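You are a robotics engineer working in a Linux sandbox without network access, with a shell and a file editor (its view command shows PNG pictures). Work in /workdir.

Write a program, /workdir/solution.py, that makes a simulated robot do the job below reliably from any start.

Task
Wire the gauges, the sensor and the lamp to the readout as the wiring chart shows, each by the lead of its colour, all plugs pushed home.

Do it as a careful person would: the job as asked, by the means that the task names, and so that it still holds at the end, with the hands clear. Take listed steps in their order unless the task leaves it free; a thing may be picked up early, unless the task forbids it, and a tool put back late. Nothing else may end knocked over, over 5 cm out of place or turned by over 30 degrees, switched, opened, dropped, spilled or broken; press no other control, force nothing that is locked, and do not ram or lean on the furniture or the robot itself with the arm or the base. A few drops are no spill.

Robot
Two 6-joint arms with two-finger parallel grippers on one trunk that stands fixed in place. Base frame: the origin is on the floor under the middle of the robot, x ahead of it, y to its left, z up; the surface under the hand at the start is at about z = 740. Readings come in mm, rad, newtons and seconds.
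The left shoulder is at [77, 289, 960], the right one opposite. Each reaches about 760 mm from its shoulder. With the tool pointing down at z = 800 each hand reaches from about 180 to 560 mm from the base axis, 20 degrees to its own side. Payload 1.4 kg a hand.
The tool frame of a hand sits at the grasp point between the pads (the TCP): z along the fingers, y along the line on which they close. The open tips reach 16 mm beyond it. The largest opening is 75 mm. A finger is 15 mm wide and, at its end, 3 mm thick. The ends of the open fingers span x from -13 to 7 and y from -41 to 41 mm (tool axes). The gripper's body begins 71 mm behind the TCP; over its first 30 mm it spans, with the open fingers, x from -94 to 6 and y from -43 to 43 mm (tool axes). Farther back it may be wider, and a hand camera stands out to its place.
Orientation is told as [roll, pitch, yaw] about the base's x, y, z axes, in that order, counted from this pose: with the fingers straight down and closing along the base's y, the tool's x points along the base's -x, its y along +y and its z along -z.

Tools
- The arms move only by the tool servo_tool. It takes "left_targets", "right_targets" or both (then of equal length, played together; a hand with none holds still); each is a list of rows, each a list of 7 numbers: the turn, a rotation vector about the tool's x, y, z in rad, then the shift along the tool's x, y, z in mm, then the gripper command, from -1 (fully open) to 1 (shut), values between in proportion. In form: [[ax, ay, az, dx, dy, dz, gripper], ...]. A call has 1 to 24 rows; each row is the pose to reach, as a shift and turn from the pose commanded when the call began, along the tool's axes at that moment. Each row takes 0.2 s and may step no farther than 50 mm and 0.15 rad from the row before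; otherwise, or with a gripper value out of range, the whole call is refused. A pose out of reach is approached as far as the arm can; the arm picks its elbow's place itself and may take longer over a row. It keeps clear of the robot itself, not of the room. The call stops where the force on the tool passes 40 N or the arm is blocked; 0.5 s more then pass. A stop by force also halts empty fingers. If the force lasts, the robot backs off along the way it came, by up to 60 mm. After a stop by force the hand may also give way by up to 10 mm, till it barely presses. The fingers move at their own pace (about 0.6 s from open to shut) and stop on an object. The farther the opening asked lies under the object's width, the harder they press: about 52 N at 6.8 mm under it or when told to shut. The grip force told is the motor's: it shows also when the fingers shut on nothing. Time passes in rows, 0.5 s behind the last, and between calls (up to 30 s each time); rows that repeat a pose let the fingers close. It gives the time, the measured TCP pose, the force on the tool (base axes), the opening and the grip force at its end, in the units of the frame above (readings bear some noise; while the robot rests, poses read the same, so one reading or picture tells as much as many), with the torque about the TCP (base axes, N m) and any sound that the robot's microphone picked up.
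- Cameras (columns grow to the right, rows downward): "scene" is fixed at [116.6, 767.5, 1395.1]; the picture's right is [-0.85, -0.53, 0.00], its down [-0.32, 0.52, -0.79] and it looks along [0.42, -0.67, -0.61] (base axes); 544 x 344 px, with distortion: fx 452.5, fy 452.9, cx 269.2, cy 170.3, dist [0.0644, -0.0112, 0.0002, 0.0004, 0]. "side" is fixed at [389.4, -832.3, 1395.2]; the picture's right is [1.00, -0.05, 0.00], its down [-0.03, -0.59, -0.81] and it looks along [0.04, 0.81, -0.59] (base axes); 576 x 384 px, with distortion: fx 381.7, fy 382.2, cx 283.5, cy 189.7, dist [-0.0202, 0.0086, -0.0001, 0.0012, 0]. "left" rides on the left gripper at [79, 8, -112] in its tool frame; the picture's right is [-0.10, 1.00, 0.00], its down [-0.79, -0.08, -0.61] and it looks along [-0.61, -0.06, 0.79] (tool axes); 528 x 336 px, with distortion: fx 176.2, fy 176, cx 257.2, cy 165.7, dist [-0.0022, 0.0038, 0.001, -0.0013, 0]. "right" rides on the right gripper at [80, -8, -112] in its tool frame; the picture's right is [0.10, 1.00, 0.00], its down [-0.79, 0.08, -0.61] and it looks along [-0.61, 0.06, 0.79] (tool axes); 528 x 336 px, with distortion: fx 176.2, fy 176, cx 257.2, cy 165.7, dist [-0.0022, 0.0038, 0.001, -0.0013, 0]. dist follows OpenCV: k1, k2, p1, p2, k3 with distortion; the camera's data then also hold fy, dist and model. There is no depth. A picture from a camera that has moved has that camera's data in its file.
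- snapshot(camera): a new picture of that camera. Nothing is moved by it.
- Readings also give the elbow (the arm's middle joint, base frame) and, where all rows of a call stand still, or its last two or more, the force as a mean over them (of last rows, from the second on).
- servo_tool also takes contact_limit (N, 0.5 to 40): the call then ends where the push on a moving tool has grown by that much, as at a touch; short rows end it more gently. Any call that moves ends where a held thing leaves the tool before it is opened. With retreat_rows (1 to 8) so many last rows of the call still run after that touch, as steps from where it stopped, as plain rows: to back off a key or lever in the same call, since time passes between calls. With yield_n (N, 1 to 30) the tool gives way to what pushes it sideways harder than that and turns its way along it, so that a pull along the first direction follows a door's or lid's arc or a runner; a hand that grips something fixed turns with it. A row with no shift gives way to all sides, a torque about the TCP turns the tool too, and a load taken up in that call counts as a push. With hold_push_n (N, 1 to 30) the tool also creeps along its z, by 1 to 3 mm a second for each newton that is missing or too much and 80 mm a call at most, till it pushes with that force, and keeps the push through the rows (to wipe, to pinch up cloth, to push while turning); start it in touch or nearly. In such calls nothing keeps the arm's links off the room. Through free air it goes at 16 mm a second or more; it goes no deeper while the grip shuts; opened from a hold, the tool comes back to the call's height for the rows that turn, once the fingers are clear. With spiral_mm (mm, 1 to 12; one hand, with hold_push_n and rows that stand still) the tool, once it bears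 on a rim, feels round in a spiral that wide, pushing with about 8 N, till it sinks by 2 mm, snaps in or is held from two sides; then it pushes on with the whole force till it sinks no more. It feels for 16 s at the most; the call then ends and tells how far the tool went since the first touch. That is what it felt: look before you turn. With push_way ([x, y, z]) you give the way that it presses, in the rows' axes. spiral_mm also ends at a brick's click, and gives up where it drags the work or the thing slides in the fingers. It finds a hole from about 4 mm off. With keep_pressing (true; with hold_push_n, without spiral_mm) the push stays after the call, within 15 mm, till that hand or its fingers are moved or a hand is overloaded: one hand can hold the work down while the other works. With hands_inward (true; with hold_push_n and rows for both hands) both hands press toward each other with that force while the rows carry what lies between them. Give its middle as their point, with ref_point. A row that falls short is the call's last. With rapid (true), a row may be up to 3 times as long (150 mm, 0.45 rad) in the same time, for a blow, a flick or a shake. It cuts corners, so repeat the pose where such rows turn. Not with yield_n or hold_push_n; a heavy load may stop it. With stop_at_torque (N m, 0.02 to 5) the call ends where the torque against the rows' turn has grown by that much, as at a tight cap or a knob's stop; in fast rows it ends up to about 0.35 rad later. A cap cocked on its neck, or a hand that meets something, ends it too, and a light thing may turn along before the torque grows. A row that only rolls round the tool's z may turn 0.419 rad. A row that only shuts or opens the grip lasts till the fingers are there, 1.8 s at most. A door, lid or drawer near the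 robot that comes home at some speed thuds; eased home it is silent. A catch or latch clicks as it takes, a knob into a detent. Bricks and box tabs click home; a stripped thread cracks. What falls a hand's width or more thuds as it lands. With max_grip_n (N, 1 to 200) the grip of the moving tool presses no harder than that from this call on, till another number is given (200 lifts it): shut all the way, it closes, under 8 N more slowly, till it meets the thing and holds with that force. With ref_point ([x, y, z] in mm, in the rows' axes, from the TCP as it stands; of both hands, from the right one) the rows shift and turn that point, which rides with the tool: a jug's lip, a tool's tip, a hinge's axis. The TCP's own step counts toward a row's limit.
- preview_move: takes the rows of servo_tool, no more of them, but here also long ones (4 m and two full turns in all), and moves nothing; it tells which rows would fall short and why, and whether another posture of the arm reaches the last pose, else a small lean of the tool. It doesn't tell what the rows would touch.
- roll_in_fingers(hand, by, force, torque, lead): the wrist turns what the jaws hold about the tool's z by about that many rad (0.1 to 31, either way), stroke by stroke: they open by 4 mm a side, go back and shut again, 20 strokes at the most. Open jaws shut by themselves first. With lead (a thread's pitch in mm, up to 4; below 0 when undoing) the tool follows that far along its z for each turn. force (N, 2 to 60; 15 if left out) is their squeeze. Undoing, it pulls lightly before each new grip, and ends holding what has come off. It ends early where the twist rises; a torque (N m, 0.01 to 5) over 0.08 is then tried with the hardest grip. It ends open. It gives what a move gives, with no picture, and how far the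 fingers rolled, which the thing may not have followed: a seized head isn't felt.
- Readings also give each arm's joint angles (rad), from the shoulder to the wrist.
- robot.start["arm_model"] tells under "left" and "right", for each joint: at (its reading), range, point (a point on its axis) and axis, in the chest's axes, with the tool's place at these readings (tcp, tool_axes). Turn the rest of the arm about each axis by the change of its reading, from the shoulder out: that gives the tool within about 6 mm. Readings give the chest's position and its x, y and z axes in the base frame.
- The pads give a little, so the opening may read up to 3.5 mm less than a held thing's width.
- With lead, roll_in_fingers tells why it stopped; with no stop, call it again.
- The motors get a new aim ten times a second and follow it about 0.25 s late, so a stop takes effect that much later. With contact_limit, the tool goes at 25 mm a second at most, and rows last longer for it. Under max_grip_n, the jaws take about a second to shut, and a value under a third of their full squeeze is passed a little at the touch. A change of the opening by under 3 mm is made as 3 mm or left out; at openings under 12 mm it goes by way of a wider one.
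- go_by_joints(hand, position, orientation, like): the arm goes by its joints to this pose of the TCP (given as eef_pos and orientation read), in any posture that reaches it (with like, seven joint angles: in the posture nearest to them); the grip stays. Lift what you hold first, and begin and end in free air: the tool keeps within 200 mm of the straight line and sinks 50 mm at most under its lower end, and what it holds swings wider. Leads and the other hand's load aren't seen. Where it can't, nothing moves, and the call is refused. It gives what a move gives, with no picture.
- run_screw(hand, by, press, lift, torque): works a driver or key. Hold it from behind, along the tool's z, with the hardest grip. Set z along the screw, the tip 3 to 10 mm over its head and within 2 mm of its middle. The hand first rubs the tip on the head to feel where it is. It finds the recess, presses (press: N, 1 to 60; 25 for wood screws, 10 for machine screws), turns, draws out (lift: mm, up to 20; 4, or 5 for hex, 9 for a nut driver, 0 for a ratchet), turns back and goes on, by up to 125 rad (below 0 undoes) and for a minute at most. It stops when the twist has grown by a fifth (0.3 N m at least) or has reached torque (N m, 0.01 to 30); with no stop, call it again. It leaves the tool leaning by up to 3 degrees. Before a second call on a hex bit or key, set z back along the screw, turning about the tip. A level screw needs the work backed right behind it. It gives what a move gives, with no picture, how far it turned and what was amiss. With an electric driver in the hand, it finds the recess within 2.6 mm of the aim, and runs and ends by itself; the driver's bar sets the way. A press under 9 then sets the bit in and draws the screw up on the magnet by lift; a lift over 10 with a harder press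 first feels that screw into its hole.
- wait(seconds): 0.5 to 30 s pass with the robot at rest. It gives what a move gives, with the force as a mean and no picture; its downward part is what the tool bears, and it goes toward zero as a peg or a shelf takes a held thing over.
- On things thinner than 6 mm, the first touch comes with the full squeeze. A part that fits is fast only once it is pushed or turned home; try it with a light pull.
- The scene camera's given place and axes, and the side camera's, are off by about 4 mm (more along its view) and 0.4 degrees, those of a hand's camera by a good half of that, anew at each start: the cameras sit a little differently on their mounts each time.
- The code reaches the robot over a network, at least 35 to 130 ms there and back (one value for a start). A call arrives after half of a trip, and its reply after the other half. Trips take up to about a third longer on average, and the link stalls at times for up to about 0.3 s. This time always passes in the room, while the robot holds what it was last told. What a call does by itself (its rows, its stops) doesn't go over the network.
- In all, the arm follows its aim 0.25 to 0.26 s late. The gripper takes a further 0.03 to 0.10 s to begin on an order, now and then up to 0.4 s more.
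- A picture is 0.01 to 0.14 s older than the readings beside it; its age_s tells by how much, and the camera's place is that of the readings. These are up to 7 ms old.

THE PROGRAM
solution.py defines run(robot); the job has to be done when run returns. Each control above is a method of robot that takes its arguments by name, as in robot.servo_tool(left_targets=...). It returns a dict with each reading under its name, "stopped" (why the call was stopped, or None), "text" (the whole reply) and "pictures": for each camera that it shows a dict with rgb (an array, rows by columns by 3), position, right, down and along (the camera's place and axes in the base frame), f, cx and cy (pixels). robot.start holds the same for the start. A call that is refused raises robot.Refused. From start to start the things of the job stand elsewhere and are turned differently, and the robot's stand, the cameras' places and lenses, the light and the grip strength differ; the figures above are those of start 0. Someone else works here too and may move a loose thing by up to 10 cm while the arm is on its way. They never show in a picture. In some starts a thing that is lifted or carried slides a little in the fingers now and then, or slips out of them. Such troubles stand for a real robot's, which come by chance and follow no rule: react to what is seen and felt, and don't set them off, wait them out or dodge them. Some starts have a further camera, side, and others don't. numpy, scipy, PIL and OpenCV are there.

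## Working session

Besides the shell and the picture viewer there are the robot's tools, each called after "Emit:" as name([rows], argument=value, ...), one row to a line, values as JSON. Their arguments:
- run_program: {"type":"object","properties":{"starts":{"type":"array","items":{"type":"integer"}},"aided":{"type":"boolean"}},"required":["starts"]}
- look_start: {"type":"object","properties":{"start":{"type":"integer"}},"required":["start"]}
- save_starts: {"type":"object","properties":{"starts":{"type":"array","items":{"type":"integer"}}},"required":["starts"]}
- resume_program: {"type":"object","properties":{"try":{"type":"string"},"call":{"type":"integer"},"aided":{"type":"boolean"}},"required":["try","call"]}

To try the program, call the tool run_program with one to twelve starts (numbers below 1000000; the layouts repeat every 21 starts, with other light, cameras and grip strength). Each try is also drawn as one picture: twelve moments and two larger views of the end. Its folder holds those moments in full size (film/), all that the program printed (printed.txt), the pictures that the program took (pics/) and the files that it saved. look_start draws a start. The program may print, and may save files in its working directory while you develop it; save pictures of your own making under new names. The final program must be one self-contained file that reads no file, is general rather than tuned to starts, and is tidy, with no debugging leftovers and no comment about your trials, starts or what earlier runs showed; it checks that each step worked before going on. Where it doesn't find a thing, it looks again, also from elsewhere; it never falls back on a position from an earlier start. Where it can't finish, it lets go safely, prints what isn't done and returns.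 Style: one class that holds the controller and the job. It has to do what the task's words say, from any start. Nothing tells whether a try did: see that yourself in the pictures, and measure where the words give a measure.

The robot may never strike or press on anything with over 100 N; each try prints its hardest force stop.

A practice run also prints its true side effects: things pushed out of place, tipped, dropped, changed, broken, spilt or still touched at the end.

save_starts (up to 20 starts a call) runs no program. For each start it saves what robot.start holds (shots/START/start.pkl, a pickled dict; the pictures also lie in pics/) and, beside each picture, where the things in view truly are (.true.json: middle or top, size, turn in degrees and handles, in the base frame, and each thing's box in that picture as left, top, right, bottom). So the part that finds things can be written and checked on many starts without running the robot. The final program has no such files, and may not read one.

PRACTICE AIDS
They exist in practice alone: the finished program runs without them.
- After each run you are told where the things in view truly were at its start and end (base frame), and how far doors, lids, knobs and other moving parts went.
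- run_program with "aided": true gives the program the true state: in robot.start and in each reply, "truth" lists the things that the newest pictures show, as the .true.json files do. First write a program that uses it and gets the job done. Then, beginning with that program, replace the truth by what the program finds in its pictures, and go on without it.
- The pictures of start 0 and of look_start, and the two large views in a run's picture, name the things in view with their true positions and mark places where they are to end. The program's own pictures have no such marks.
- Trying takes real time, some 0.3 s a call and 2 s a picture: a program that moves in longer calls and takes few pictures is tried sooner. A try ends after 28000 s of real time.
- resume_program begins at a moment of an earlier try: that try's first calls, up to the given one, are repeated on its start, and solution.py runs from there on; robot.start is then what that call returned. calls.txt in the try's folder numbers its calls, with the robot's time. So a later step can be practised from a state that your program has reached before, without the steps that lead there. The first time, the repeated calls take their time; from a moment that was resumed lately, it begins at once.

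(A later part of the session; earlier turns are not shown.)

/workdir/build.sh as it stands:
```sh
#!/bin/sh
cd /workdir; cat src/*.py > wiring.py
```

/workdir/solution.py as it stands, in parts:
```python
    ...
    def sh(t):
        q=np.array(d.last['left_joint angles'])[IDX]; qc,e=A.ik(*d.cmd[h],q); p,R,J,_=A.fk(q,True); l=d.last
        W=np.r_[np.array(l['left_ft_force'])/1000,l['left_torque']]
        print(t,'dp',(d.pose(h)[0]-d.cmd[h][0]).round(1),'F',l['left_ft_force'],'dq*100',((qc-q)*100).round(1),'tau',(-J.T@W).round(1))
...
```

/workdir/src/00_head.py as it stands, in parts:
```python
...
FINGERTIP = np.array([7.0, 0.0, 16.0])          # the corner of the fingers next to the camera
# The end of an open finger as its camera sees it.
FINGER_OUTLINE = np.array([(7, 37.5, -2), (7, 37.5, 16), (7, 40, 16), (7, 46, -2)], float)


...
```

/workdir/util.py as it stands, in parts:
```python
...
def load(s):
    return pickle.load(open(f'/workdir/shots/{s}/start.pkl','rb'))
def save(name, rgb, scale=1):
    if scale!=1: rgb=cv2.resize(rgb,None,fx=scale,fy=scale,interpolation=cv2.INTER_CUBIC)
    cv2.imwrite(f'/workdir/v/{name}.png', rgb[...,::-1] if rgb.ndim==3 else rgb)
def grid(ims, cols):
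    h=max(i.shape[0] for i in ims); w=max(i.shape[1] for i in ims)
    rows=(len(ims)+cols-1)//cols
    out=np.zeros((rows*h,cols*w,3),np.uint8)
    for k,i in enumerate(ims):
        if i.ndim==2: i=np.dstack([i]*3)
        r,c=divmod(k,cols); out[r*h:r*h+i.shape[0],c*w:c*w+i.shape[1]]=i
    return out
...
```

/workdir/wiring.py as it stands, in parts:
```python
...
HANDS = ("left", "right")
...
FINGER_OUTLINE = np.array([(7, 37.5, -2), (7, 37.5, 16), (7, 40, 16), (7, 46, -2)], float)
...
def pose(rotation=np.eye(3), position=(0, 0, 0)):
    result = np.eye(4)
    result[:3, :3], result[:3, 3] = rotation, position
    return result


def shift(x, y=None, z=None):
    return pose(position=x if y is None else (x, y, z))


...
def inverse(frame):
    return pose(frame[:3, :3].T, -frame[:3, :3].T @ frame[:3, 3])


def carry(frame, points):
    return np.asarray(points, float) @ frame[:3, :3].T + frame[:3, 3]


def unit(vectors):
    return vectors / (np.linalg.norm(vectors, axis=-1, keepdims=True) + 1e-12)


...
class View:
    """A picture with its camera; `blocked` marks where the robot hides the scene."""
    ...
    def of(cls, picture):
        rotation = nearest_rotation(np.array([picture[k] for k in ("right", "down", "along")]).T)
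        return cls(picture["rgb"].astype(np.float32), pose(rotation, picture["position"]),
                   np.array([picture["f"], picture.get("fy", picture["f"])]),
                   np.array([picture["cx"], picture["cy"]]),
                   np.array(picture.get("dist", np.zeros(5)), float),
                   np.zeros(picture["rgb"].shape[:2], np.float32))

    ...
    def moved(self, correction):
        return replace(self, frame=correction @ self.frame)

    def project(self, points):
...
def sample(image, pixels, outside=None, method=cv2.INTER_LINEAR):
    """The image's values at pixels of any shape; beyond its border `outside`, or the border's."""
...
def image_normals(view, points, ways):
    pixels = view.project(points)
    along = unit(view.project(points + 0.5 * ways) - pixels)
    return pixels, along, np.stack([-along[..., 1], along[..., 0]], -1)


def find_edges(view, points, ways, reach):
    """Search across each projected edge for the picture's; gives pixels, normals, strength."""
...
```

```bash
cd /workdir && cat src/10_vision.py
```

```text
# ---------------------------------------------------------------- vision

@dataclass
class View:
    """A picture with its camera; `blocked` marks where the robot hides the scene."""

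    rgb: np.ndarray
    frame: np.ndarray
    focal: np.ndarray
    centre: np.ndarray
    lens: np.ndarray
    blocked: np.ndarray

    @classmethod
    def of(cls, picture):
        rotation = nearest_rotation(np.array([picture[k] for k in ("right", "down", "along")]).T)
        return cls(picture["rgb"].astype(np.float32), pose(rotation, picture["position"]),
                   np.array([picture["f"], picture.get("fy", picture["f"])]),
                   np.array([picture["cx"], picture["cy"]]),
                   np.array(picture.get("dist", np.zeros(5)), float),
                   np.zeros(picture["rgb"].shape[:2], np.float32))

    @property
    def eye(self):
        return self.frame[:3, 3]

    def moved(self, correction):
        return replace(self, frame=correction @ self.frame)

    def project(self, points):
        local = (np.asarray(points, float) - self.eye) @ self.frame[:3, :3]
        depth = np.maximum(local[..., 2], 1.0)
        x, y = local[..., 0] / depth, local[..., 1] / depth
        k1, k2, p1, p2, k3 = self.lens
        r = np.minimum(x * x + y * y, 3.5)
        gain = 1 + r * (k1 + r * (k2 + r * k3))
        return self.centre + self.focal * np.stack(
            [x * gain + 2 * p1 * x * y + p2 * (r + 2 * x * x),
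             y * gain + 2 * p2 * x * y + p1 * (r + 2 * y * y)], -1)

    def rays(self, pixels):
        normal = (np.asarray(pixels, float).reshape(-1, 1, 2) - self.centre) / self.focal
        normal = cv2.undistortPoints(normal, np.eye(3), self.lens).reshape(-1, 2)
        return unit(np.c_[normal, np.ones(len(normal))] @ self.frame[:3, :3].T)

    def sees(self, pixels):
        return sample(self.blocked, pixels, outside=1.0) < 0.01

    def block(self, spheres):
        """Mark the picture where these spheres are."""
        around = np.linspace(0, 2 * np.pi, 12, endpoint=False)[:, None]
        for *middle, radius in spheres:
            way = middle - self.eye
            distance = np.linalg.norm(way)
            if way @ self.frame[:3, 2] < 1.2 * radius:
                continue
            a = unit(np.cross(way, self.frame[:3, 1]))
            rim = np.cos(around) * a + np.sin(around) * np.cross(way / distance, a)
            rim = self.project(middle + rim * radius / np.sqrt(1 - (radius / distance) ** 2))
            cv2.fillConvexPoly(self.blocked, np.clip(rim, -9999, 9999).round().astype(np.int32), 1)


def sample(image, pixels, outside=None, method=cv2.INTER_LINEAR):
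    """The image's values at pixels of any shape; beyond its border `outside`, or the border's."""
    shape = pixels.shape[:-1]
    flat = np.clip(pixels, -9999, 9999).reshape(-1, 2).astype(np.float32)
    count = len(flat)
    flat = np.vstack([flat, np.zeros((1024 - count % 1024, 2), np.float32)]).reshape(-1, 1024, 2)
    border = cv2.BORDER_REPLICATE if outside is None else cv2.BORDER_CONSTANT
    values = cv2.remap(image, flat, None, method, borderMode=border, borderValue=outside or 0)
    return values.reshape((-1,) + image.shape[2:])[:count].reshape(shape + image.shape[2:])


def ramp(values, low, high):
    return np.clip((values - low) / (high - low), 0, 1)


def likeness(rgb, colour):
    """For each pixel, from 0 to 1, how much it has this colour."""
    hue, saturation, value = np.moveaxis(cv2.cvtColor(rgb / 255, cv2.COLOR_RGB2HSV), -1, 0)
    if colour == "black":
        around = cv2.morphologyEx(cv2.blur(value, (3, 3)), cv2.MORPH_CLOSE, np.ones((41, 41)))
        value = value / (around + 0.02)
        return ramp(value, 0.7, 0.3) * ramp(saturation * value, 0.2, 0.1)
    off = np.abs((hue - HUES[colour] + 180) % 360 - 180)
    width = 25 if colour in ("blue", "green") else 12
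    return ramp(off, width + 2, width - 4) * ramp(saturation, 0.22, 0.52) * ramp(value, 0.08, 0.16)


def image_normals(view, points, ways):
    pixels = view.project(points)
    along = unit(view.project(points + 0.5 * ways) - pixels)
    return pixels, along, np.stack([-along[..., 1], along[..., 0]], -1)


def find_edges(view, points, ways, reach):
    """Search across each projected edge for the picture's; gives pixels, normals, strength."""
    pixels, along, normal = image_normals(view, points, ways)
    steps = np.arange(-reach - 1, reach + 1.01, 0.25)
    grid = (pixels[:, None, None] + normal[:, None, None] * steps[:, None, None]
            + along[:, None, None] * np.array([-1.0, 0, 1])[:, None])
    profile = sample(view.rgb, grid, method=cv2.INTER_CUBIC).mean(2)
    change = np.linalg.norm(profile[:, 6:] - profile[:, :-6], axis=2)
    peak = change.argmax(1)
    inner = np.clip(peak, 1, change.shape[1] - 2)
    a, b, c = (change[np.arange(len(peak)), inner + k] for k in (-1, 0, 1))
    offset = steps[inner + 3] + 0.125 * (a - c) / np.minimum(a - 2 * b + c, -1e-6)
    found = pixels + normal * offset[:, None]
    clear = view.sees(found + 2 * normal) & view.sees(found - 2 * normal)
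    return found, normal, np.where((peak == inner) & clear, b, 0)


def edge_evidence(view, points, ways, frames, blur):
    """For each of the frames, how well the picture's edges back the edges carried by it."""
    image = cv2.GaussianBlur(view.rgb, (0, 0), blur)
    across = blur * image_normals(view, points, ways)[2]
    pixels = view.project(points @ frames[:, :3, :3].swapaxes(1, 2) + frames[:, None, :3, 3])
    change = np.linalg.norm(sample(image, pixels + across) - sample(image, pixels - across), axis=2)
    return ((np.minimum(change, 35) - 12) * view.sees(pixels)).sum(1)


def fit_step(view, frame, points, found, normals, weights, scale, prior):
    """One robust step that moves `frame` (in its own axes) so that its points meet the picture's.

    The prior is the frame that was expected and the inverse of its covariance.
    """
    pixels = view.project(carry(frame, points))
    error = ((found - pixels) * normals).sum(1)
    slope = np.stack([((view.project(carry(frame, points + step)) - pixels) * normals).sum(1) * 10
                      for step in 0.1 * np.eye(3)], 1)
    jacobian = np.c_[slope, np.cross(points, slope)]
    weights = weights / (1 + (error / scale) ** 2) ** 2
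    expected, information = prior
    total = jacobian.T @ (jacobian * weights[:, None]) + information
    pull = jacobian.T @ (weights * error) + information @ twist_of(inverse(frame) @ expected)
    return frame @ screw(np.linalg.solve(total, pull)), error, total


def spread(millimetres, degrees):
    """The inverse covariance of a pose with these standard deviations."""
    return np.diag(1 / np.r_[np.ones(3) * millimetres, np.radians(np.ones(3) * degrees)] ** 2)


def bench_edges(view):
    """The edges of the housings and of the display that this view can see, and their weights."""
    low, high = box_limits(HOUSINGS.values())
    parts = [box_outline((a + b) / 2, (b - a) / 2, HOUSING_ROUNDING, view.eye, 7)
             for a, b in zip(low, high)]
    x0, x1, y0, y1 = DISPLAY
    top = HOUSINGS["readout"][4]
    long = [(x, y, top) for x in (x0, x1) for y in np.linspace(y0 + 3, y1 - 3, 18)]
    short = [(x, y, top) for y in (y0, y1) for x in np.linspace(x0 + 3, x1 - 3, 6)]
    parts.append((np.array(long + short), np.repeat(np.eye(3)[[1, 0]], [36, 12], 0), np.ones(48)))
    points, ways, outer = (np.concatenate(part) for part in zip(*parts))
    keep = ~hidden(points, view.eye, low + 1.2, high - 1.2) & view.sees(view.project(points))
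    keep &= (points - view.eye) @ view.frame[:3, 2] > 25
    weights = np.where(outer, 1.0, 0.3) * np.where(points[:, 2] < 3, 0.5, 1)
    return points[keep], ways[keep], weights[keep]


def socket_frame(name):
    """At the socket's mouth, with z the way in."""
    return tool_pose(SOCKETS[name], 0, 90 if name in DEVICE_SOCKETS else 0)


def find_socket(view, name, reach=2.0):
    """The pixel of a socket's dark hole in its light ring, or None."""
    frame = socket_frame(name)
    radius = 3.0 if name in WIDE_SOCKETS else 2.0
    around = np.linspace(0, 2 * np.pi, 12, endpoint=False)
    circle = np.c_[np.cos(around), np.sin(around), np.zeros(12)]
    hole, ring = (view.project(carry(frame, circle * r)) for r in (0.45 * radius, radius + 0.8))
    if (unit(frame[:3, 3] - view.eye) @ frame[:3, 2] < 0.3 or np.ptp(ring, axis=0).min() < 3.5
            or not view.sees(ring).all()):
        return None
    steps = np.arange(-reach, reach + 0.01, 0.1)
    moves = np.stack(np.meshgrid(steps, steps), -1).reshape(-1, 1, 2)
    grey = np.log(view.rgb.mean(2) + 10)
    inside, outside = (sample(grey, p + moves, method=cv2.INTER_CUBIC) for p in (hole, ring))
    score = outside.mean(1) - inside.mean(1)
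    best = score.argmax()
    even = (outside[best] - inside[best].mean()).min() > 0.3 * score[best]
    if score[best] < 0.12 or not even or np.abs(moves[best]).max() > reach - 0.15:
        return None
    return view.project(frame[:3, 3]) + moves[best, 0]


def register(view, pivot, millimetres, degrees, search=0.0):
    """Correct a view's pose by the bench that it shows.

    The view may be off by a shift and a turn about the pivot of these standard deviations;
    turns of up to `search` degrees are tried first.  Gives the correction and the number of
    edge points that back it.
    """
    correction = np.eye(4)
    points, ways, _ = bench_edges(view)
    if len(points) < 30:
        return correction, 0
    if search:
        steps = np.radians(np.arange(-search, search + 0.01, 1.0))
        turns = np.stack(np.meshgrid(steps, steps, steps), -1).reshape(-1, 3)
        frames = np.array([shift(pivot) @ turn(v) @ shift(-pivot) for v in turns])
        correction = inverse(frames[edge_evidence(view, points, ways, frames, 2.0).argmax()])
    prior = (shift(pivot), spread(millimetres, degrees))
    frame = inverse(correction) @ shift(pivot)
    points, ways, weights = bench_edges(view.moved(correction))
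    holes = {}
    for reach in (6, 5, 4, 3, 2.5, 2, 1.5, 1.5, 1.5):
        now = view.moved(shift(pivot) @ inverse(frame))
        found, normals, strength = find_edges(now, points, ways, reach)
        if reach == 2:
            holes = {name: find_socket(now, name) for name in SOCKETS}
            holes = {name: pixel for name, pixel in holes.items() if pixel is not None}
        spots = np.reshape([SOCKETS[name] for name in holes], (-1, 3)).repeat(2, 0)
        pixels = np.reshape(list(holes.values()), (-1, 2)).repeat(2, 0)
        frame, error, _ = fit_step(
            view, frame, np.vstack([points, spots]) - pivot, np.vstack([found, pixels]),
            np.vstack([normals, np.tile(np.eye(2), (len(holes), 1))]),
            np.r_[2 * weights * ramp(strength, 8, 30), np.full(len(spots), 25.0)],
            reach / 2, prior)
    backing = int(((np.abs(error[:len(points)]) < 0.8) & (strength > 15)).sum())
    return shift(pivot) @ inverse(frame), backing


def locate_bench(views):
    """The bench frame in the base frame, from views given in the base frame."""
    marks = {"blue": "micrometer", "green": "ring gauge", "yellow": "sensor"}
    grid = np.stack(np.meshgrid(np.arange(200, 520, 5.0), np.arange(-260, 260, 5.0),
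                                [TABLE_HEIGHT], indexing="ij"), -1).reshape(-1, 3)
    score = np.zeros(len(grid))
    for view in views:
        for colour, name in marks.items():
            x0, x1, y0, y1, top = HOUSINGS[name]
            spots = [(x, y, z) for y in np.linspace(y0 + 6, y1 - 6, 4)
                     for x, z in ((x0, 8), (x0, 30), (x0 + 6, top), (x0 + 25, top), (x1 - 5, top))]
            image = cv2.GaussianBlur(likeness(view.rgb, colour), (0, 0), 1.5)
            score += sample(image, view.project(grid[:, None] + spots), outside=0.0).mean(1)
    rough = shift(grid[score.argmax()])
    steps = np.arange(-36, 37, 3.0)
    frames = np.array([shift(x, y, 0) @ turn([0, 0, np.radians(angle)])
                       for x in steps for y in steps for angle in range(-6, 7, 2)])
    score = np.zeros(len(frames))
    for view in views:
        view = view.moved(inverse(rough))
        points, ways, _ = bench_edges(view)
        if len(points):
            score += edge_evidence(view, points[::2], ways[::2], frames, 1.5)
    return rough @ frames[score.argmax()]
```

```bash
cd /workdir && cat src/20_plugs.py && cat dev.py util.py show.py t7.py t8.py
```

```text
def on_table(points, margin):
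    x0, x1, y0, y1 = TABLE
    x, y = points[..., 0], points[..., 1]
    return (x > x0 + margin) & (x < x1 - margin) & (y > y0 + margin) & (y < y1 - margin)


def on_plane(view, pixels, height):
    rays = view.rays(pixels)
    return view.eye + rays * (height - view.eye[2]) / np.minimum(rays[:, 2:], -1e-3)


def table_map(view, height, step, middle=None, size=None):
    """Points of a level plane over the table, their pixels, and which of them the view sees."""
    if middle is None:
        bounds = np.reshape(TABLE, (2, 2))
        middle, size = bounds.mean(1), np.ptp(bounds, axis=1) / 2
    xs, ys = (np.arange(-s, s + 0.01, step) + m for s, m in zip(size * np.ones(2), middle))
    grid = np.stack(np.meshgrid(xs, ys, [height]), -1)[:, :, 0]
    pixels = view.project(grid)
    seen = view.sees(pixels) & on_table(grid, 2) & ((grid - view.eye) @ view.frame[:3, 2] > 20)
    low, high = box_limits([*HOUSINGS.values(), *FITTINGS, CHART_ROOM])
    seen[seen] = ~hidden(grid[seen], view.eye, low - 1, high + 1)
    return grid, pixels, seen


def plug_outline(view, plug):
    """The silhouette of a plug's body: points and ways in its frame, pixels, outward normals."""
    points, ways, outer = box_outline(np.zeros(3), PLUG_HALF, PLUG_ROUNDING,
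                                      carry(inverse(plug), view.eye), 3)
    points, ways = points[outer], ways[outer]
    pixels, _, normals = image_normals(view, carry(plug, points), ways @ plug[:3, :3].T)
    normals *= np.sign(((pixels - view.project(plug[:3, 3])) * normals).sum(1))[:, None]
    return points, ways, pixels, normals


def match_plug(view, tint, dark, plugs, reach, step):
    """Which of these plug poses, shifted in the picture, fits best: score, pose and pixel."""
    steps = np.arange(-reach, reach + 0.01, step)
    moves = np.stack(np.meshgrid(steps, steps), -1).reshape(-1, 1, 2)
    marked = np.maximum(tint, dark)
    best = (-1, None, None)
    for plug in plugs:
        _, _, rim, normals = plug_outline(view, plug)
        middle = view.project(plug[:3, 3])
        inside, outside = (sample(tint, rim + k * normals + moves) for k in (-1.5, 1.5))
        shape = (np.clip(1.6 * (inside - outside), -0.5, 1) * view.sees(rim + moves)).mean(1)
        filled = sample(tint, (rim + middle) / 2 + moves).mean(1)
        hull = cv2.convexHull((rim + normals).astype(np.float32))
        ends = []
        for sign in (-1, 1):
            line = view.project(carry(plug, [(0, 0, sign * z) for z in range(20, 42, 3)]))
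            free = [cv2.pointPolygonTest(hull, tuple(map(float, p)), False) < 0 for p in line]
            ends.append(sample(marked, line + moves) @ free / max(sum(free), 1))
        score = filled * (0.7 * shape + 0.3 * np.clip(1.5 * (ends[0] - ends[1]), -1, 1))
        if score.max() > best[0]:
            best = (score.max(), plug, middle + moves[score.argmax(), 0])
    return best


def find_plugs(view, colour, middle=None, size=None):
    """The plugs of a colour that lie on the table, as (score, pose), the surest first."""
    tint, dark = (likeness(view.rgb, c).astype(np.float32) for c in (colour, "black"))
    grid, pixels, seen = table_map(view, PLUG_HALF[0], 2.0, middle, size)
    bulk = cv2.blur(sample(tint, pixels) * seen, (7, 7))
    peaks = np.argwhere((bulk > 0.55) & (bulk == cv2.dilate(bulk, np.ones((9, 9)))))
    plugs, tried = [], []
    for row, column in sorted(peaks, key=lambda peak: -bulk[tuple(peak)]):
        place = grid[row, column]
        if len(tried) > 40 or any(np.linalg.norm(place - other) < 12 for other in tried):
            continue
        tried.append(place)
        scale = view.focal[0] / ((place - view.eye) @ view.frame[:3, 2])
        heading = 0
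        for turns, reach, step in ((range(0, 360, 15), 14, 2), (range(-9, 10, 3), 3, 0.75)):
            guesses = [lying_plug(*place[:2], heading + angle) for angle in turns]
            score, plug, pixel = match_plug(view, tint, dark, guesses, reach * scale, step * scale)
            place, heading = on_plane(view, pixel, PLUG_HALF[0])[0], heading_of(plug)
            if score < 0.3:
                break
        free = box_distance(place, *box_limits(HOUSINGS.values())) > 5 and on_table(place, 4)
        if score > 0.45 and free:
            plugs.append((score, lying_plug(*place[:2], heading)))
    plugs.sort(key=lambda found: -found[0])
    return [(score, plug) for k, (score, plug) in enumerate(plugs)
            if all(np.linalg.norm(plug[:2, 3] - other[:2, 3]) > 17 for _, other in plugs[:k])]


def fit_plug(view, colour, plug, information, reach=3):
    """Refine a plug's pose on the edges of its body; gives the pose and the share that fits."""
    prior = (plug, information)
    tint = likeness(view.rgb, colour).astype(np.float32)
    for reach in (reach, reach, 2, 2, 1.5, 1.5):
        points, ways, pixels, outward = plug_outline(view, plug)
        found, normals, strength = find_edges(view, carry(plug, points), ways @ plug[:3, :3].T,
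                                              reach)
        drop = sample(tint, found - 2 * outward) - sample(tint, found + 2.5 * outward)
        weights = 6 * ramp(strength, 8, 30) * ramp(drop, 0.1, 0.5)
        plug, error, _ = fit_step(view, plug, points, found, normals, weights, reach / 2, prior)
    return plug, np.mean((np.abs(error) < 0.7) & (weights > 1))


def find_fingertips(view, tool):
    """How far the camera truly sits from where it is said to, in the tool frame, or None.

    The open fingers are matched as dark wedges before a lighter ground.
    """
    grey = np.log(view.rgb.mean(2) + 10)
    steps = np.arange(-6, 6.01, 0.25)
    moves = np.stack(np.meshgrid(steps, steps), -1).reshape(-1, 1, 2)
    tips, found = [], []
    for side in (1, -1):
        corners = carry(tool, FINGER_OUTLINE * (1, side, 1))
        line = np.vstack([np.linspace(a, b, 9)[1:-1] for a, b in zip(corners, corners[1:])])
        pixels, _, normals = image_normals(view, line, unit(np.diff(corners, axis=0)).repeat(7, 0))
        normals *= np.sign(((pixels - view.project(corners).mean(0)) * normals).sum(1))[:, None]
        step = sample(grey, pixels + normals + moves) - sample(grey, pixels - normals + moves)
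        score = step.reshape(len(moves), -1, 7).mean(2)
        best = score.mean(1).argmax()
        if score[best].min() < 0.3:
            return None
        tips.append(corners[1:3].mean(0))
        found.append(view.project(tips[-1]) + moves[best, 0])
    tips, found = carry(inverse(tool), tips).repeat(2, 0), np.repeat(found, 2, 0)
    frame = tool
    for _ in range(3):
        frame = fit_step(view, frame, tips, found, np.tile(np.eye(2), (2, 1)), np.full(4, 10.0),
                         20, (tool, spread(2.5, 0.01)))[0]
    return twist_of(inverse(frame) @ tool)[:3]


import numpy as np, pickle, os, time
from kin import *
np.set_printoptions(precision=2,suppress=True,linewidth=200)
class Dev:
    def __init__(s,robot):
        s.r=robot; s.last=robot.start; s.log=[]
        s.cmd={h:(np.array(robot.start[h+'_eef_pos']),rpy2R(robot.start[h+'_orientation'])) for h in('left','right')}
        s.grip={'left':-1,'right':-1}
    def pose(s,h): return np.array(s.last[h+'_eef_pos']),rpy2R(s.last[h+'_orientation'])
    def rec(s,tag,rep):
        s.last=rep; s.log.append((tag,{h:(c[0].copy(),c[1].copy()) for h,c in s.cmd.items()},rep)); return rep
    def move(s,h,p=None,R=None,g=None,step=30,astep=0.12,hold=0,**kw):
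        p0,Rs=s.cmd[h]; p=p0 if p is None else np.array(p,float); R=Rs if R is None else R
        if g is not None: s.grip[h]=g
        w=logR(Rs.T@R); n=max(1,int(np.ceil(max(np.linalg.norm(p-p0)/step,np.linalg.norm(w)/astep))))
        path=[(p0+(p-p0)*k/n,Rs@rv(w*k/n)) for k in range(1,n+1)]+[(p,R)]*hold
        while path:
            a,Ra=s.cmd[h]; ch,path=path[:24],path[24:]
            rows=[[*map(float,logR(Ra.T@Rb)),*map(float,Ra.T@(b-a)),float(s.grip[h])] for b,Rb in ch]
            rep=s.r.servo_tool(**{h+'_targets':rows},**kw); s.cmd[h]=ch[-1]; s.rec('move',rep)
            if rep['stopped']: print('STOP',rep['stopped']); break
        return rep
    def show(s,h,t=''):
        p,R=s.pose(h); c,Rc=s.cmd[h]; l=s.last
        print(t,'t',l['t'],'p',p,'dp',p-c,'dR',np.degrees(logR(R@Rc.T)),'F',l[h+'_ft_force'],'w',l[h+'_gripper_width'],l[h+'_grip_force'],'q',l[h+'_joint angles'])
    def snap(s,c,tag=''):
        rep=s.r.snapshot(camera=c); s.log.append(('snap '+c+' '+tag,dict(s.cmd),rep)); return rep
    def dump(s): pickle.dump(s.log,open('log.pkl','wb'))
import cv2, numpy as np, pickle, json, glob
def load(s):
    return pickle.load(open(f'/workdir/shots/{s}/start.pkl','rb'))
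def save(name, rgb, scale=1):
    if scale!=1: rgb=cv2.resize(rgb,None,fx=scale,fy=scale,interpolation=cv2.INTER_CUBIC)
    cv2.imwrite(f'/workdir/v/{name}.png', rgb[...,::-1] if rgb.ndim==3 else rgb)
def grid(ims, cols):
    h=max(i.shape[0] for i in ims); w=max(i.shape[1] for i in ims)
    rows=(len(ims)+cols-1)//cols
    out=np.zeros((rows*h,cols*w,3),np.uint8)
    for k,i in enumerate(ims):
        if i.ndim==2: i=np.dstack([i]*3)
        r,c=divmod(k,cols); out[r*h:r*h+i.shape[0],c*w:c*w+i.shape[1]]=i
    return out
def lab(im,t):
    im=np.ascontiguousarray(im).copy(); cv2.putText(im,str(t),(3,14),cv2.FONT_HERSHEY_SIMPLEX,0.5,(255,0,255),1,cv2.LINE_AA); return im
import sys; from util import *
def getlog(r):
    f=glob.glob(f'/workdir/runs/{r}*/**/log.pkl',recursive=True)[0]; return pickle.load(open(f,'rb'))
def pics(r):
    return [(t,c,p) for t,_,rep in getlog(r) for c,p in rep['pictures'].items()]
import time, pickle, numpy as np, json, glob, sys
from wiring import *; import util
np.set_printoptions(precision=2,suppress=True,linewidth=200)
def chain(d,h,base):
    m=d['arm_model'][h]; T=base@shift(d['chest position'])
    return Chain(np.array(m['at'])[JOINTS],np.array(m['range'])[JOINTS],carry(T,np.array(m['point'])[JOINTS]),unit(np.array(m['axis'])[JOINTS])@T[:3,:3].T,T@pose(nearest_rotation(np.array(m['tool_axes']).T),m['tcp']))
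if __name__=='__main__':
  TP=[];FP=[];miss=0;t0=time.time()
  for s in range(0,21,2):
    d=util.load(s); vs=[View.of(d['pictures'][c]) for c in ('scene','side')]; b=locate_bench(vs)
    for v,c in zip(vs,('scene','side')):
        v=v.moved(inverse(b))
        for h in HANDS: ch=chain(d,h,inverse(b)); v.block(ch.spheres(ch.rest,75))
        cor,n=register(v,np.array([100,0,30.]),10,1); v=v.moved(cor)
        th=[t for t in json.load(open(f'shots/{s}/pics/000_{c}.true.json'))['things'] if 'plug' in t['name']]
        for col in PIN_LENGTH:
            tr=[t for t in th if col in t['name']]; hit=set()
            for sc,p in find_plugs(v,col):
                P=(b@p); e=[np.linalg.norm(P[:2,3]-t['centre'][:2]) for t in tr]
                if e and min(e)<22:
                    k=int(np.argmin(e)); hit.add(k); t=tr[k]; lead=[x for x in json.load(open(f'shots/{s}/pics/000_{c}.true.json'))['things'] if x['name']==col+' lead']
                    cs=np.array(lead[0]['corners'])[:,:2]; tail=cs[np.linalg.norm(cs-t['centre'][:2],axis=1).argmin()]; u=t['centre'][:2]-tail
                    dh=(heading_of(P)-np.degrees(np.arctan2(u[1],u[0]))+180)%360-180
                    TP.append((sc,min(e),abs(dh),col=='black'))
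                    if abs(dh)>25: print('heading',s,c,col,round(sc,2),round(dh))
                else: print('FP',s,c,col,round(sc,2),p[:2,3])
            for k,t in enumerate(tr):
                if k not in hit and 'box' in t: print('miss',s,c,col,t['centre'],t['box'])
  TP=np.array(TP); print(len(TP),np.percentile(TP,[2,10,50,90,98],axis=0),np.percentile(TP[TP[:,3]>0,0],[2,10,50]),time.time()-t0)
from wiring import *; import util
np.set_printoptions(precision=2,suppress=True,linewidth=200)
def toolof(d,h): return pose(Rotation.from_euler('xyz',d[h+'_orientation']).as_matrix()@np.diag([-1,1,-1]),d[h+'_eef_pos'])
ims=[];E=[]
for s in range(40):
    d=util.load(s)
    for h in HANDS:
        v=View.of(d['pictures'][h]); T=toolof(d,h); e=find_fingertips(v,T)
        if e is not None: E.append(e)
        if s in(3,7,20) and e is not None:
            v=v.moved(T@shift(e)@inverse(T)); k=8
            im=cv2.resize((255*(v.rgb/255)**.6).astype(np.uint8),None,fx=k,fy=k,interpolation=cv2.INTER_CUBIC)
            for side in(1,-1):
                u=(v.project(carry(T,FINGER_OUTLINE*(1,side,1)))+.5)*k; cv2.polylines(im,[u.astype(np.int32)],False,(255,0,255))
                c=u[1].astype(int); ims.append(im[c[1]-40:c[1]+220,c[0]-130:c[0]+130])
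print(len(E),np.mean(E,0),np.std(E,0)); util.save('a',util.grid(ims,6))
```

View /workdir/start0/pics/000_scene.png

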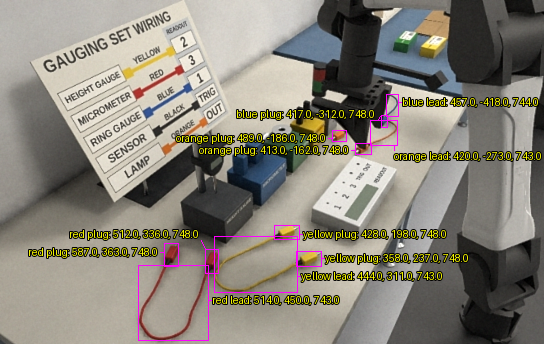

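```bash
cd /workdir && cat > t9.py <<'E'
from wiring import *; import util
np.set_printoptions(precision=2,suppress=True,linewidth=200)
def toolof(d,h): return pose(Rotation.from_euler('xyz',d[h+'_orientation']).as_matrix()@np.diag([-1,1,-1]),d[h+'_eef_pos'])
ims=[]
for s in (0,3,7):
    d=util.load(s)
    for h in HANDS:
        v=View.of(d['pictures'][h]); T=toolof(d,h); k=4
        im=cv2.resize((255*(v.rgb/255)**.6).astype(np.uint8),None,fx=k,fy=k,interpolation=cv2.INTER_CUBIC)
        for side in(1,-1):
            u=(v.project(carry(T,FINGER_OUTLINE*(1,side,1)))+.5)*k; cv2.polylines(im,[u.astype(np.int32)],False,(255,0,255))
        ims.append(im[120*k:220*k,160*k:350*k])
util.save('a',util.grid(ims,2))
E
python t9.py
```

```text
(no output)
```

View /workdir/v/a.png

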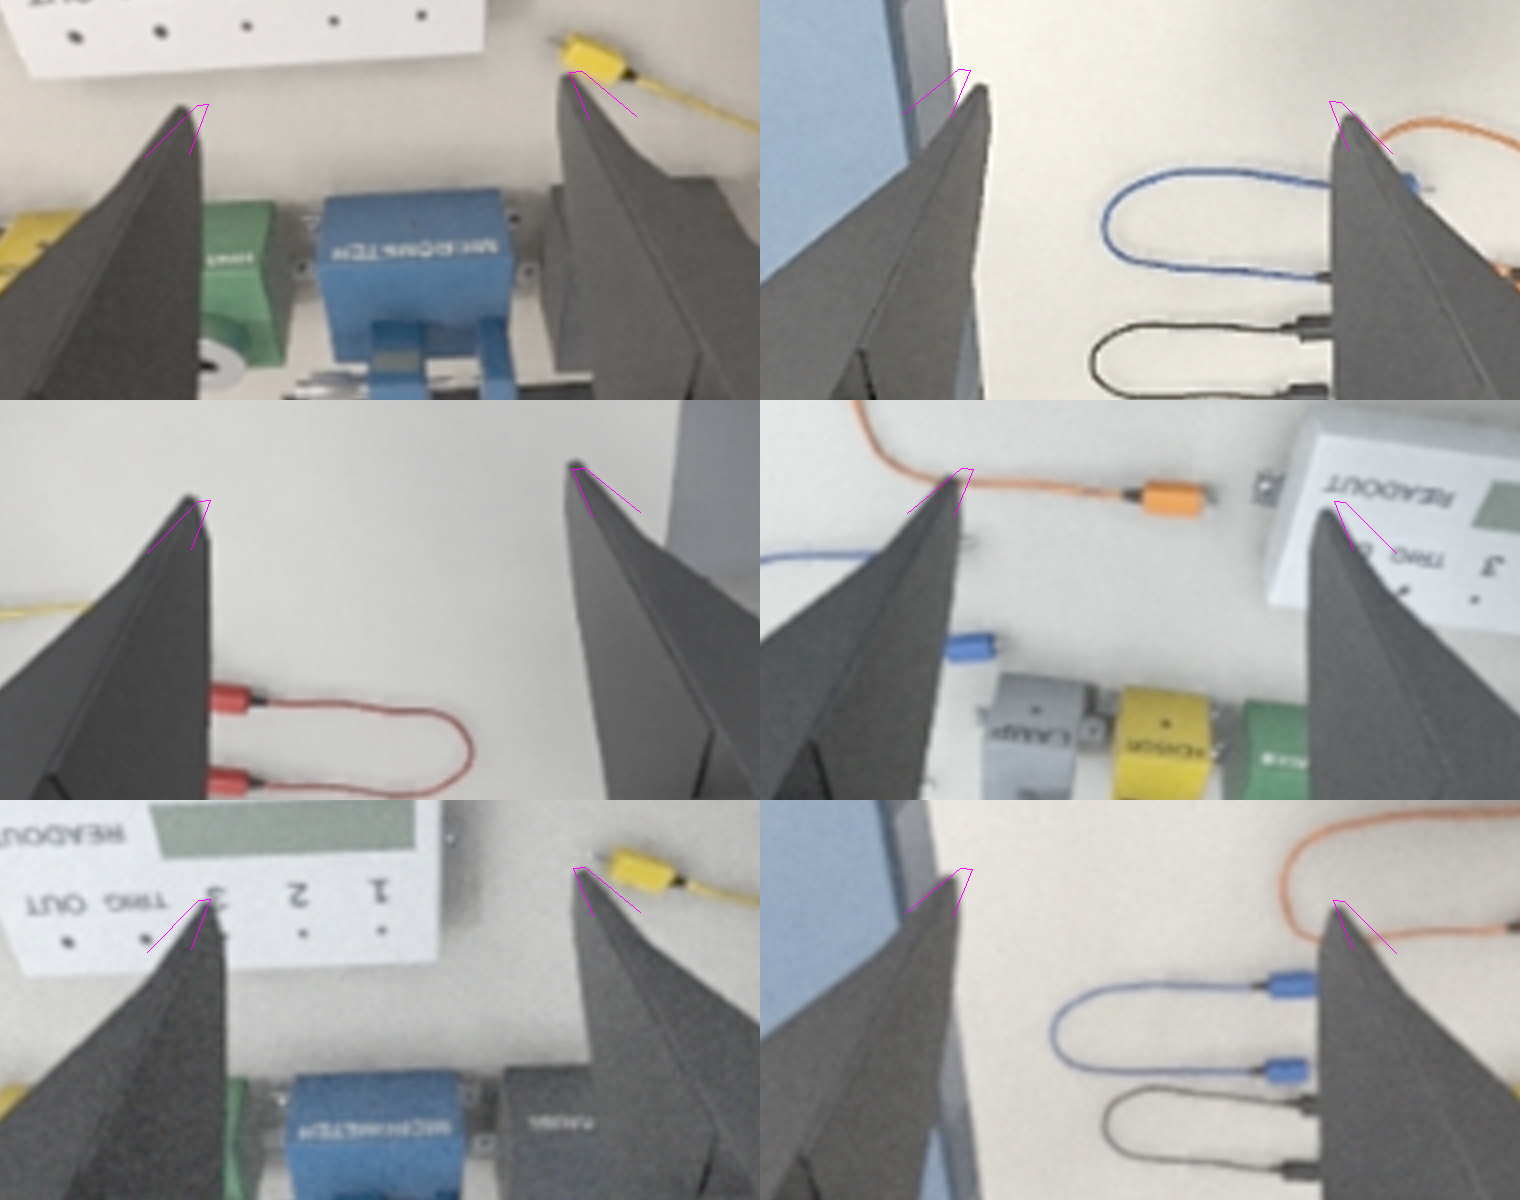

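```bash
cd /workdir && cat > t10.py <<'E'
from wiring import *; import util
from scipy.optimize import least_squares
np.set_printoptions(precision=2,suppress=True,linewidth=200)
def toolof(d,h): return pose(Rotation.from_euler('xyz',d[h+'_orientation']).as_matrix()@np.diag([-1,1,-1]),d[h+'_eef_pos'])
# views in the tool frame
V=[]
for s in range(40):
    d=util.load(s)
    for h in HANDS: V.append(View.of(d['pictures'][h]).moved(inverse(toolof(d,h))))
# mean picture warped onto planes
def mean_on(grid,sh):
    out=[]
    for v,e in zip(V,sh):
        g=np.log(v.rgb.mean(2)+10)
        for side in(1,-1): out.append(sample(g,v.moved(shift(e)).project(grid*(1,side,1))))
    return np.array(out)
segs=[((-12,37.5,16),(2,37.5,16)),((7,41,13),(7,45,0))]
def est(v,segs):
    g=np.log(v.rgb.mean(2)+10); pts=[];out=[]
    for side in(1,-1):
        for k,(a,b) in enumerate(segs):
            p=np.linspace(a,b,9)*(1,side,1); px,_,n=image_normals(v,p,unit(p[-1]-p[0])); n*=np.sign(((px-v.project([2,side*40,10]))*n).sum(1))[:,None]; pts.append(p); out.append(n)
    pts=np.vstack(pts); out=np.vstack(out); best=np.zeros(3)
    for r,st in((10,1),(1.5,.25)):
        s=np.arange(-r,r+.01,st); G=best+np.stack(np.meshgrid(s,s,s),-1).reshape(-1,3)
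        px=v.project(pts-G[:,None]); sc=(sample(g,px+out*.8)-sample(g,px-out*.8)); sc=np.minimum(sc,.6+.3*sc).mean(1); best=G[sc.argmax()]
    return best,sc.max()
R=[est(v,segs) for v in V]; sh=np.array([r[0] for r in R]); print(sh.mean(0),sh.std(0),np.percentile([r[1] for r in R],[0,10,50]))
print(np.array([v.frame[:3,:3].T@e for v,e in zip(V,sh)]).std(0))
xs=np.arange(-40,20,.1); zs=np.arange(-20,30,.1); X,Z=np.meshgrid(xs,zs)
A=np.median(mean_on(np.stack([X,X*0+37.5,Z],-1),sh),0)
ys=np.arange(20,80,.1); Y,Z=np.meshgrid(ys,zs); B=np.median(mean_on(np.stack([Y*0+7,Y,Z],-1),sh),0)
def im(A):
    a=np.dstack([np.clip((A-3.8)/1.7*255,0,255).astype(np.uint8)]*3); a[::100]=(255,0,0); a[:,::100]=(255,0,0); return a
util.save('a',util.grid([im(A),im(B)],2))
E
python t10.py
```

```text
[2.25 0.41 2.02] [2.35 1.57 3.46] [0.32 0.48 0.6 ]
[1.52 1.7  3.83]
```

View /workdir/v/a.png

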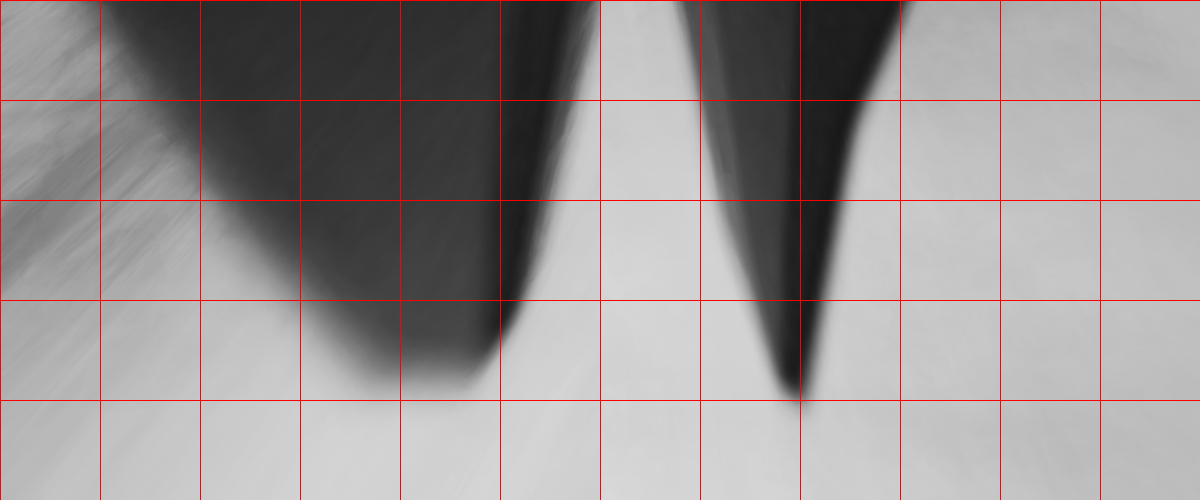

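```bash
cd /workdir && python - <<'E'
import re
s=open('src/00_head.py').read()
s=s.replace('''# The end of an open finger as its camera sees it.
FINGER_OUTLINE = np.array([(7, 37.5, -2), (7, 37.5, 16), (7, 40, 16), (7, 46, -2)], float)
''','''# Stretches of an open finger's outline as its camera sees it.
FINGER_EDGES = np.array([[(-22, 37.5, -3), (-8, 37.5, 13.3)], [(-5, 37.5, 16), (3, 37.5, 16)],
                         [(5, 41, 14), (5, 45, -6)]])
''')
open('src/00_head.py','w').write(s)
s=open('src/20_plugs.py').read()
i=s.index('def find_fingertips')
s=s[:i]+'''def find_mounting(views):
    """How far a hand's camera sits from where it is said to, from views in the tool frame.

    The open fingers are matched as dark wedges before a lighter ground.
    """
    edges = np.vstack([FINGER_EDGES, FINGER_EDGES * (1, -1, 1)])
    points = np.linspace(edges[:, 0], edges[:, 1], 9, axis=1)
    _, _, outward = image_normals(views[0], points, unit(edges[:, 1:] - edges[:, :1]))
    middles = views[0].project(np.repeat([(-2, 39, 5), (-2, -39, 5)], 3, 0))[:, None]
    outward *= np.sign(((views[0].project(points) - middles) * outward).sum(-1, keepdims=True))
    greys = [np.log(view.rgb.mean(2) + 10) for view in views]
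    best = np.zeros(3)
    for reach, step in ((11, 1), (1.5, 0.2)):
        steps = np.arange(-reach, reach + 0.01, step)
        moves = best + np.stack(np.meshgrid(steps, steps, steps), -1).reshape(-1, 3)
        pixels = views[0].project(points.reshape(-1, 3) - moves[:, None])
        across = 0.8 * outward.reshape(-1, 2)
        rise = np.array([sample(grey, pixels + across) - sample(grey, pixels - across)
                         for grey in greys])
        best = moves[np.minimum(rise, 0.4 + 0.3 * rise).mean((0, 2)).argmax()]
    return best


'''
open('src/20_plugs.py','w').write(s)
E
./build.sh; cat > t10.py <<'E'
from wiring import *; import util, wiring
np.set_printoptions(precision=2,suppress=True,linewidth=200)
def toolof(d,h): return pose(Rotation.from_euler('xyz',d[h+'_orientation']).as_matrix()@np.diag([-1,1,-1]),d[h+'_eef_pos'])
V=[]
for s in range(40):
    d=util.load(s)
    for h in HANDS: V.append(View.of(d['pictures'][h]).moved(inverse(toolof(d,h))))
for it in range(3):
    sh=np.array([find_mounting([v]) for v in V]); print(sh.mean(0),sh.std(0),np.array([v.frame[:3,:3].T@e for v,e in zip(V,sh)]).std(0))
    E=wiring.FINGER_EDGES; off=[]
    for v,e in zip(V,sh-sh.mean(0)):
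        v=v.moved(shift(e))
        for side in(1,-1):
            ed=E*(1,side,1); P=np.linspace(ed[:,0],ed[:,1],9,axis=1).reshape(-1,3); W=unit(ed[:,1]-ed[:,0]).repeat(9,0)
            f,n,st=find_edges(v,P,W,3)
            N=np.array([np.cross(w,[0,1,0]) for w in W[:18]]+[[0,side,0]]*9)
            if side<0: pass
            d=((f-v.project(P))*n).sum(1)/((v.project(P+N)-v.project(P))*n).sum(1); off.append(np.where(st>20,d,np.nan))
    off=np.array(off); m=np.nanmedian(off,0).reshape(3,9); print(m); print(np.nanmedian(np.abs(off-m.ravel()),0).reshape(3,9).mean(1))
    W=unit(E[:,1]-E[:,0]); N=np.array([np.cross(W[0],[0,1,0]),np.cross(W[1],[0,1,0]),[0,1,0]])
    for k in range(3):
        c=np.polyfit(np.linspace(0,1,9),m[k],1); E[k,0]+=N[k]*c[1]; E[k,1]+=N[k]*(c[0]+c[1])
    print(E.round(1).tolist())
E
python t10.py
```

```text
[-0.1   0.49  1.1 ] [2.26 1.55 2.84] [1.52 1.61 3.26]
[[-0.33 -1.26 -0.7  -1.32 -1.34 -0.11 -1.19  0.08 -0.09]
 [-1.25 -0.81 -0.58 -0.35 -0.31 -0.27 -0.12 -0.08 -0.39]
 [ 0.27  0.23  0.24  0.08 -0.01 -0.05 -0.    0.01 -0.06]]
[2.03 1.65 0.4 ]
[[[-21.2, 37.5, -3.7], [-7.7, 37.5, 13.1]], [[-5.0, 37.5, 15.1], [3.0, 37.5, 16.0]], [[5.0, 41.3, 14.0], [5.0, 44.9, -6.0]]]
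[0.11 0.47 0.59] [2.28 1.54 2.85] [1.51 1.62 3.28]
[[ 0.27 -0.13  0.91 -0.31 -0.39 -0.28 -0.61  0.07 -0.5 ]
 [-0.53 -0.2   0.37  0.45  0.4   0.08  0.23  0.11 -0.57]
 [-0.01 -0.05  0.05 -0.03 -0.02 -0.09 -0.03 -0.01 -0.  ]]
[1.98 1.74 0.4 ]
[[[-21.4, 37.5, -3.5], [-7.4, 37.5, 12.8]], [[-5.0, 37.5, 15.1], [3.0, 37.5, 16.0]], [[5.0, 41.2, 14.0], [5.0, 44.9, -6.0]]]
[0.09 0.48 0.56] [2.27 1.54 2.85] [1.51 1.62 3.27]
[[-0.54 -0.55  0.48 -0.5  -0.37 -0.33 -0.24  0.45 -0.17]
 [-0.48 -0.36  0.28  0.38  0.38  0.14  0.17  0.01 -0.31]
 [ 0.01 -0.03  0.07 -0.03 -0.02 -0.05 -0.04  0.07  0.06]]
[1.99 1.73 0.4 ]
[[[-21.1, 37.5, -3.8], [-7.4, 37.5, 12.8]], [[-5.0, 37.5, 15.1], [3.0, 37.5, 16.1]], [[5.0, 41.2, 14.0], [5.0, 44.9, -6.0]]]
```

```bash
cd /workdir && cat >> t10.py <<'E'
o=off.reshape(40,2,2,3,9)
for h in range(2):
    for s in range(2): print(h,s,np.nanmedian(o[:,h,s],0).round(1).tolist(),np.nanstd(np.nanmedian(o[:,h,s],2),0))
print(sh[0::2].mean(0),sh[1::2].mean(0))
E
python t10.py | tail -5
```

```text
0 0 [[1.7, 2.4, 2.7, 3.1, 2.8, 2.8, 2.8, 2.4, 2.5], [2.3, 2.5, 2.7, 2.6, 2.6, 2.5, 2.2, 1.8, 1.4], [-0.5, -0.5, -0.5, -0.5, -0.5, -0.5, -0.5, -0.5, -0.5]] [0.5  1.77 0.12]
0 1 [[-1.8, -1.5, -1.1, -1.1, -1.2, -1.2, -1.3, -1.3, -1.3], [-1.4, -1.1, -1.0, -1.0, -1.1, -1.2, -1.3, -1.4, -1.7], [0.5, 0.6, 0.5, 0.4, 0.5, 0.5, 0.4, 0.4, 0.4]] [0.42 0.45 0.17]
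1 0 [[1.3, 1.6, 1.8, 2.1, 2.0, 1.9, 2.0, 1.9, 1.7], [1.6, 1.8, 1.7, 1.7, 1.5, 1.4, 1.4, 1.3, 1.0], [-0.3, -0.3, -0.3, -0.3, -0.3, -0.3, -0.3, -0.3, -0.3]] [1.18 0.47 0.15]
1 1 [[-3.4, -2.8, -2.2, -2.0, -1.7, -2.2, -2.2, -2.0, -2.5], [-2.2, -2.0, -1.9, -1.9, -2.0, -2.0, -2.2, -2.5, -2.6], [0.4, 0.4, 0.4, 0.4, 0.3, 0.3, 0.3, 0.3, 0.2]] [1.84 0.99 0.21]
[-0.33  0.67  0.46] [0.51 0.28 0.65]/workdir/t10.py:26: RuntimeWarning: All-NaN slice encountered
  for s in range(2): print(h,s,np.nanmedian(o[:,h,s],0).round(1).tolist(),np.nanstd(np.nanmedian(o[:,h,s],2),0))
```

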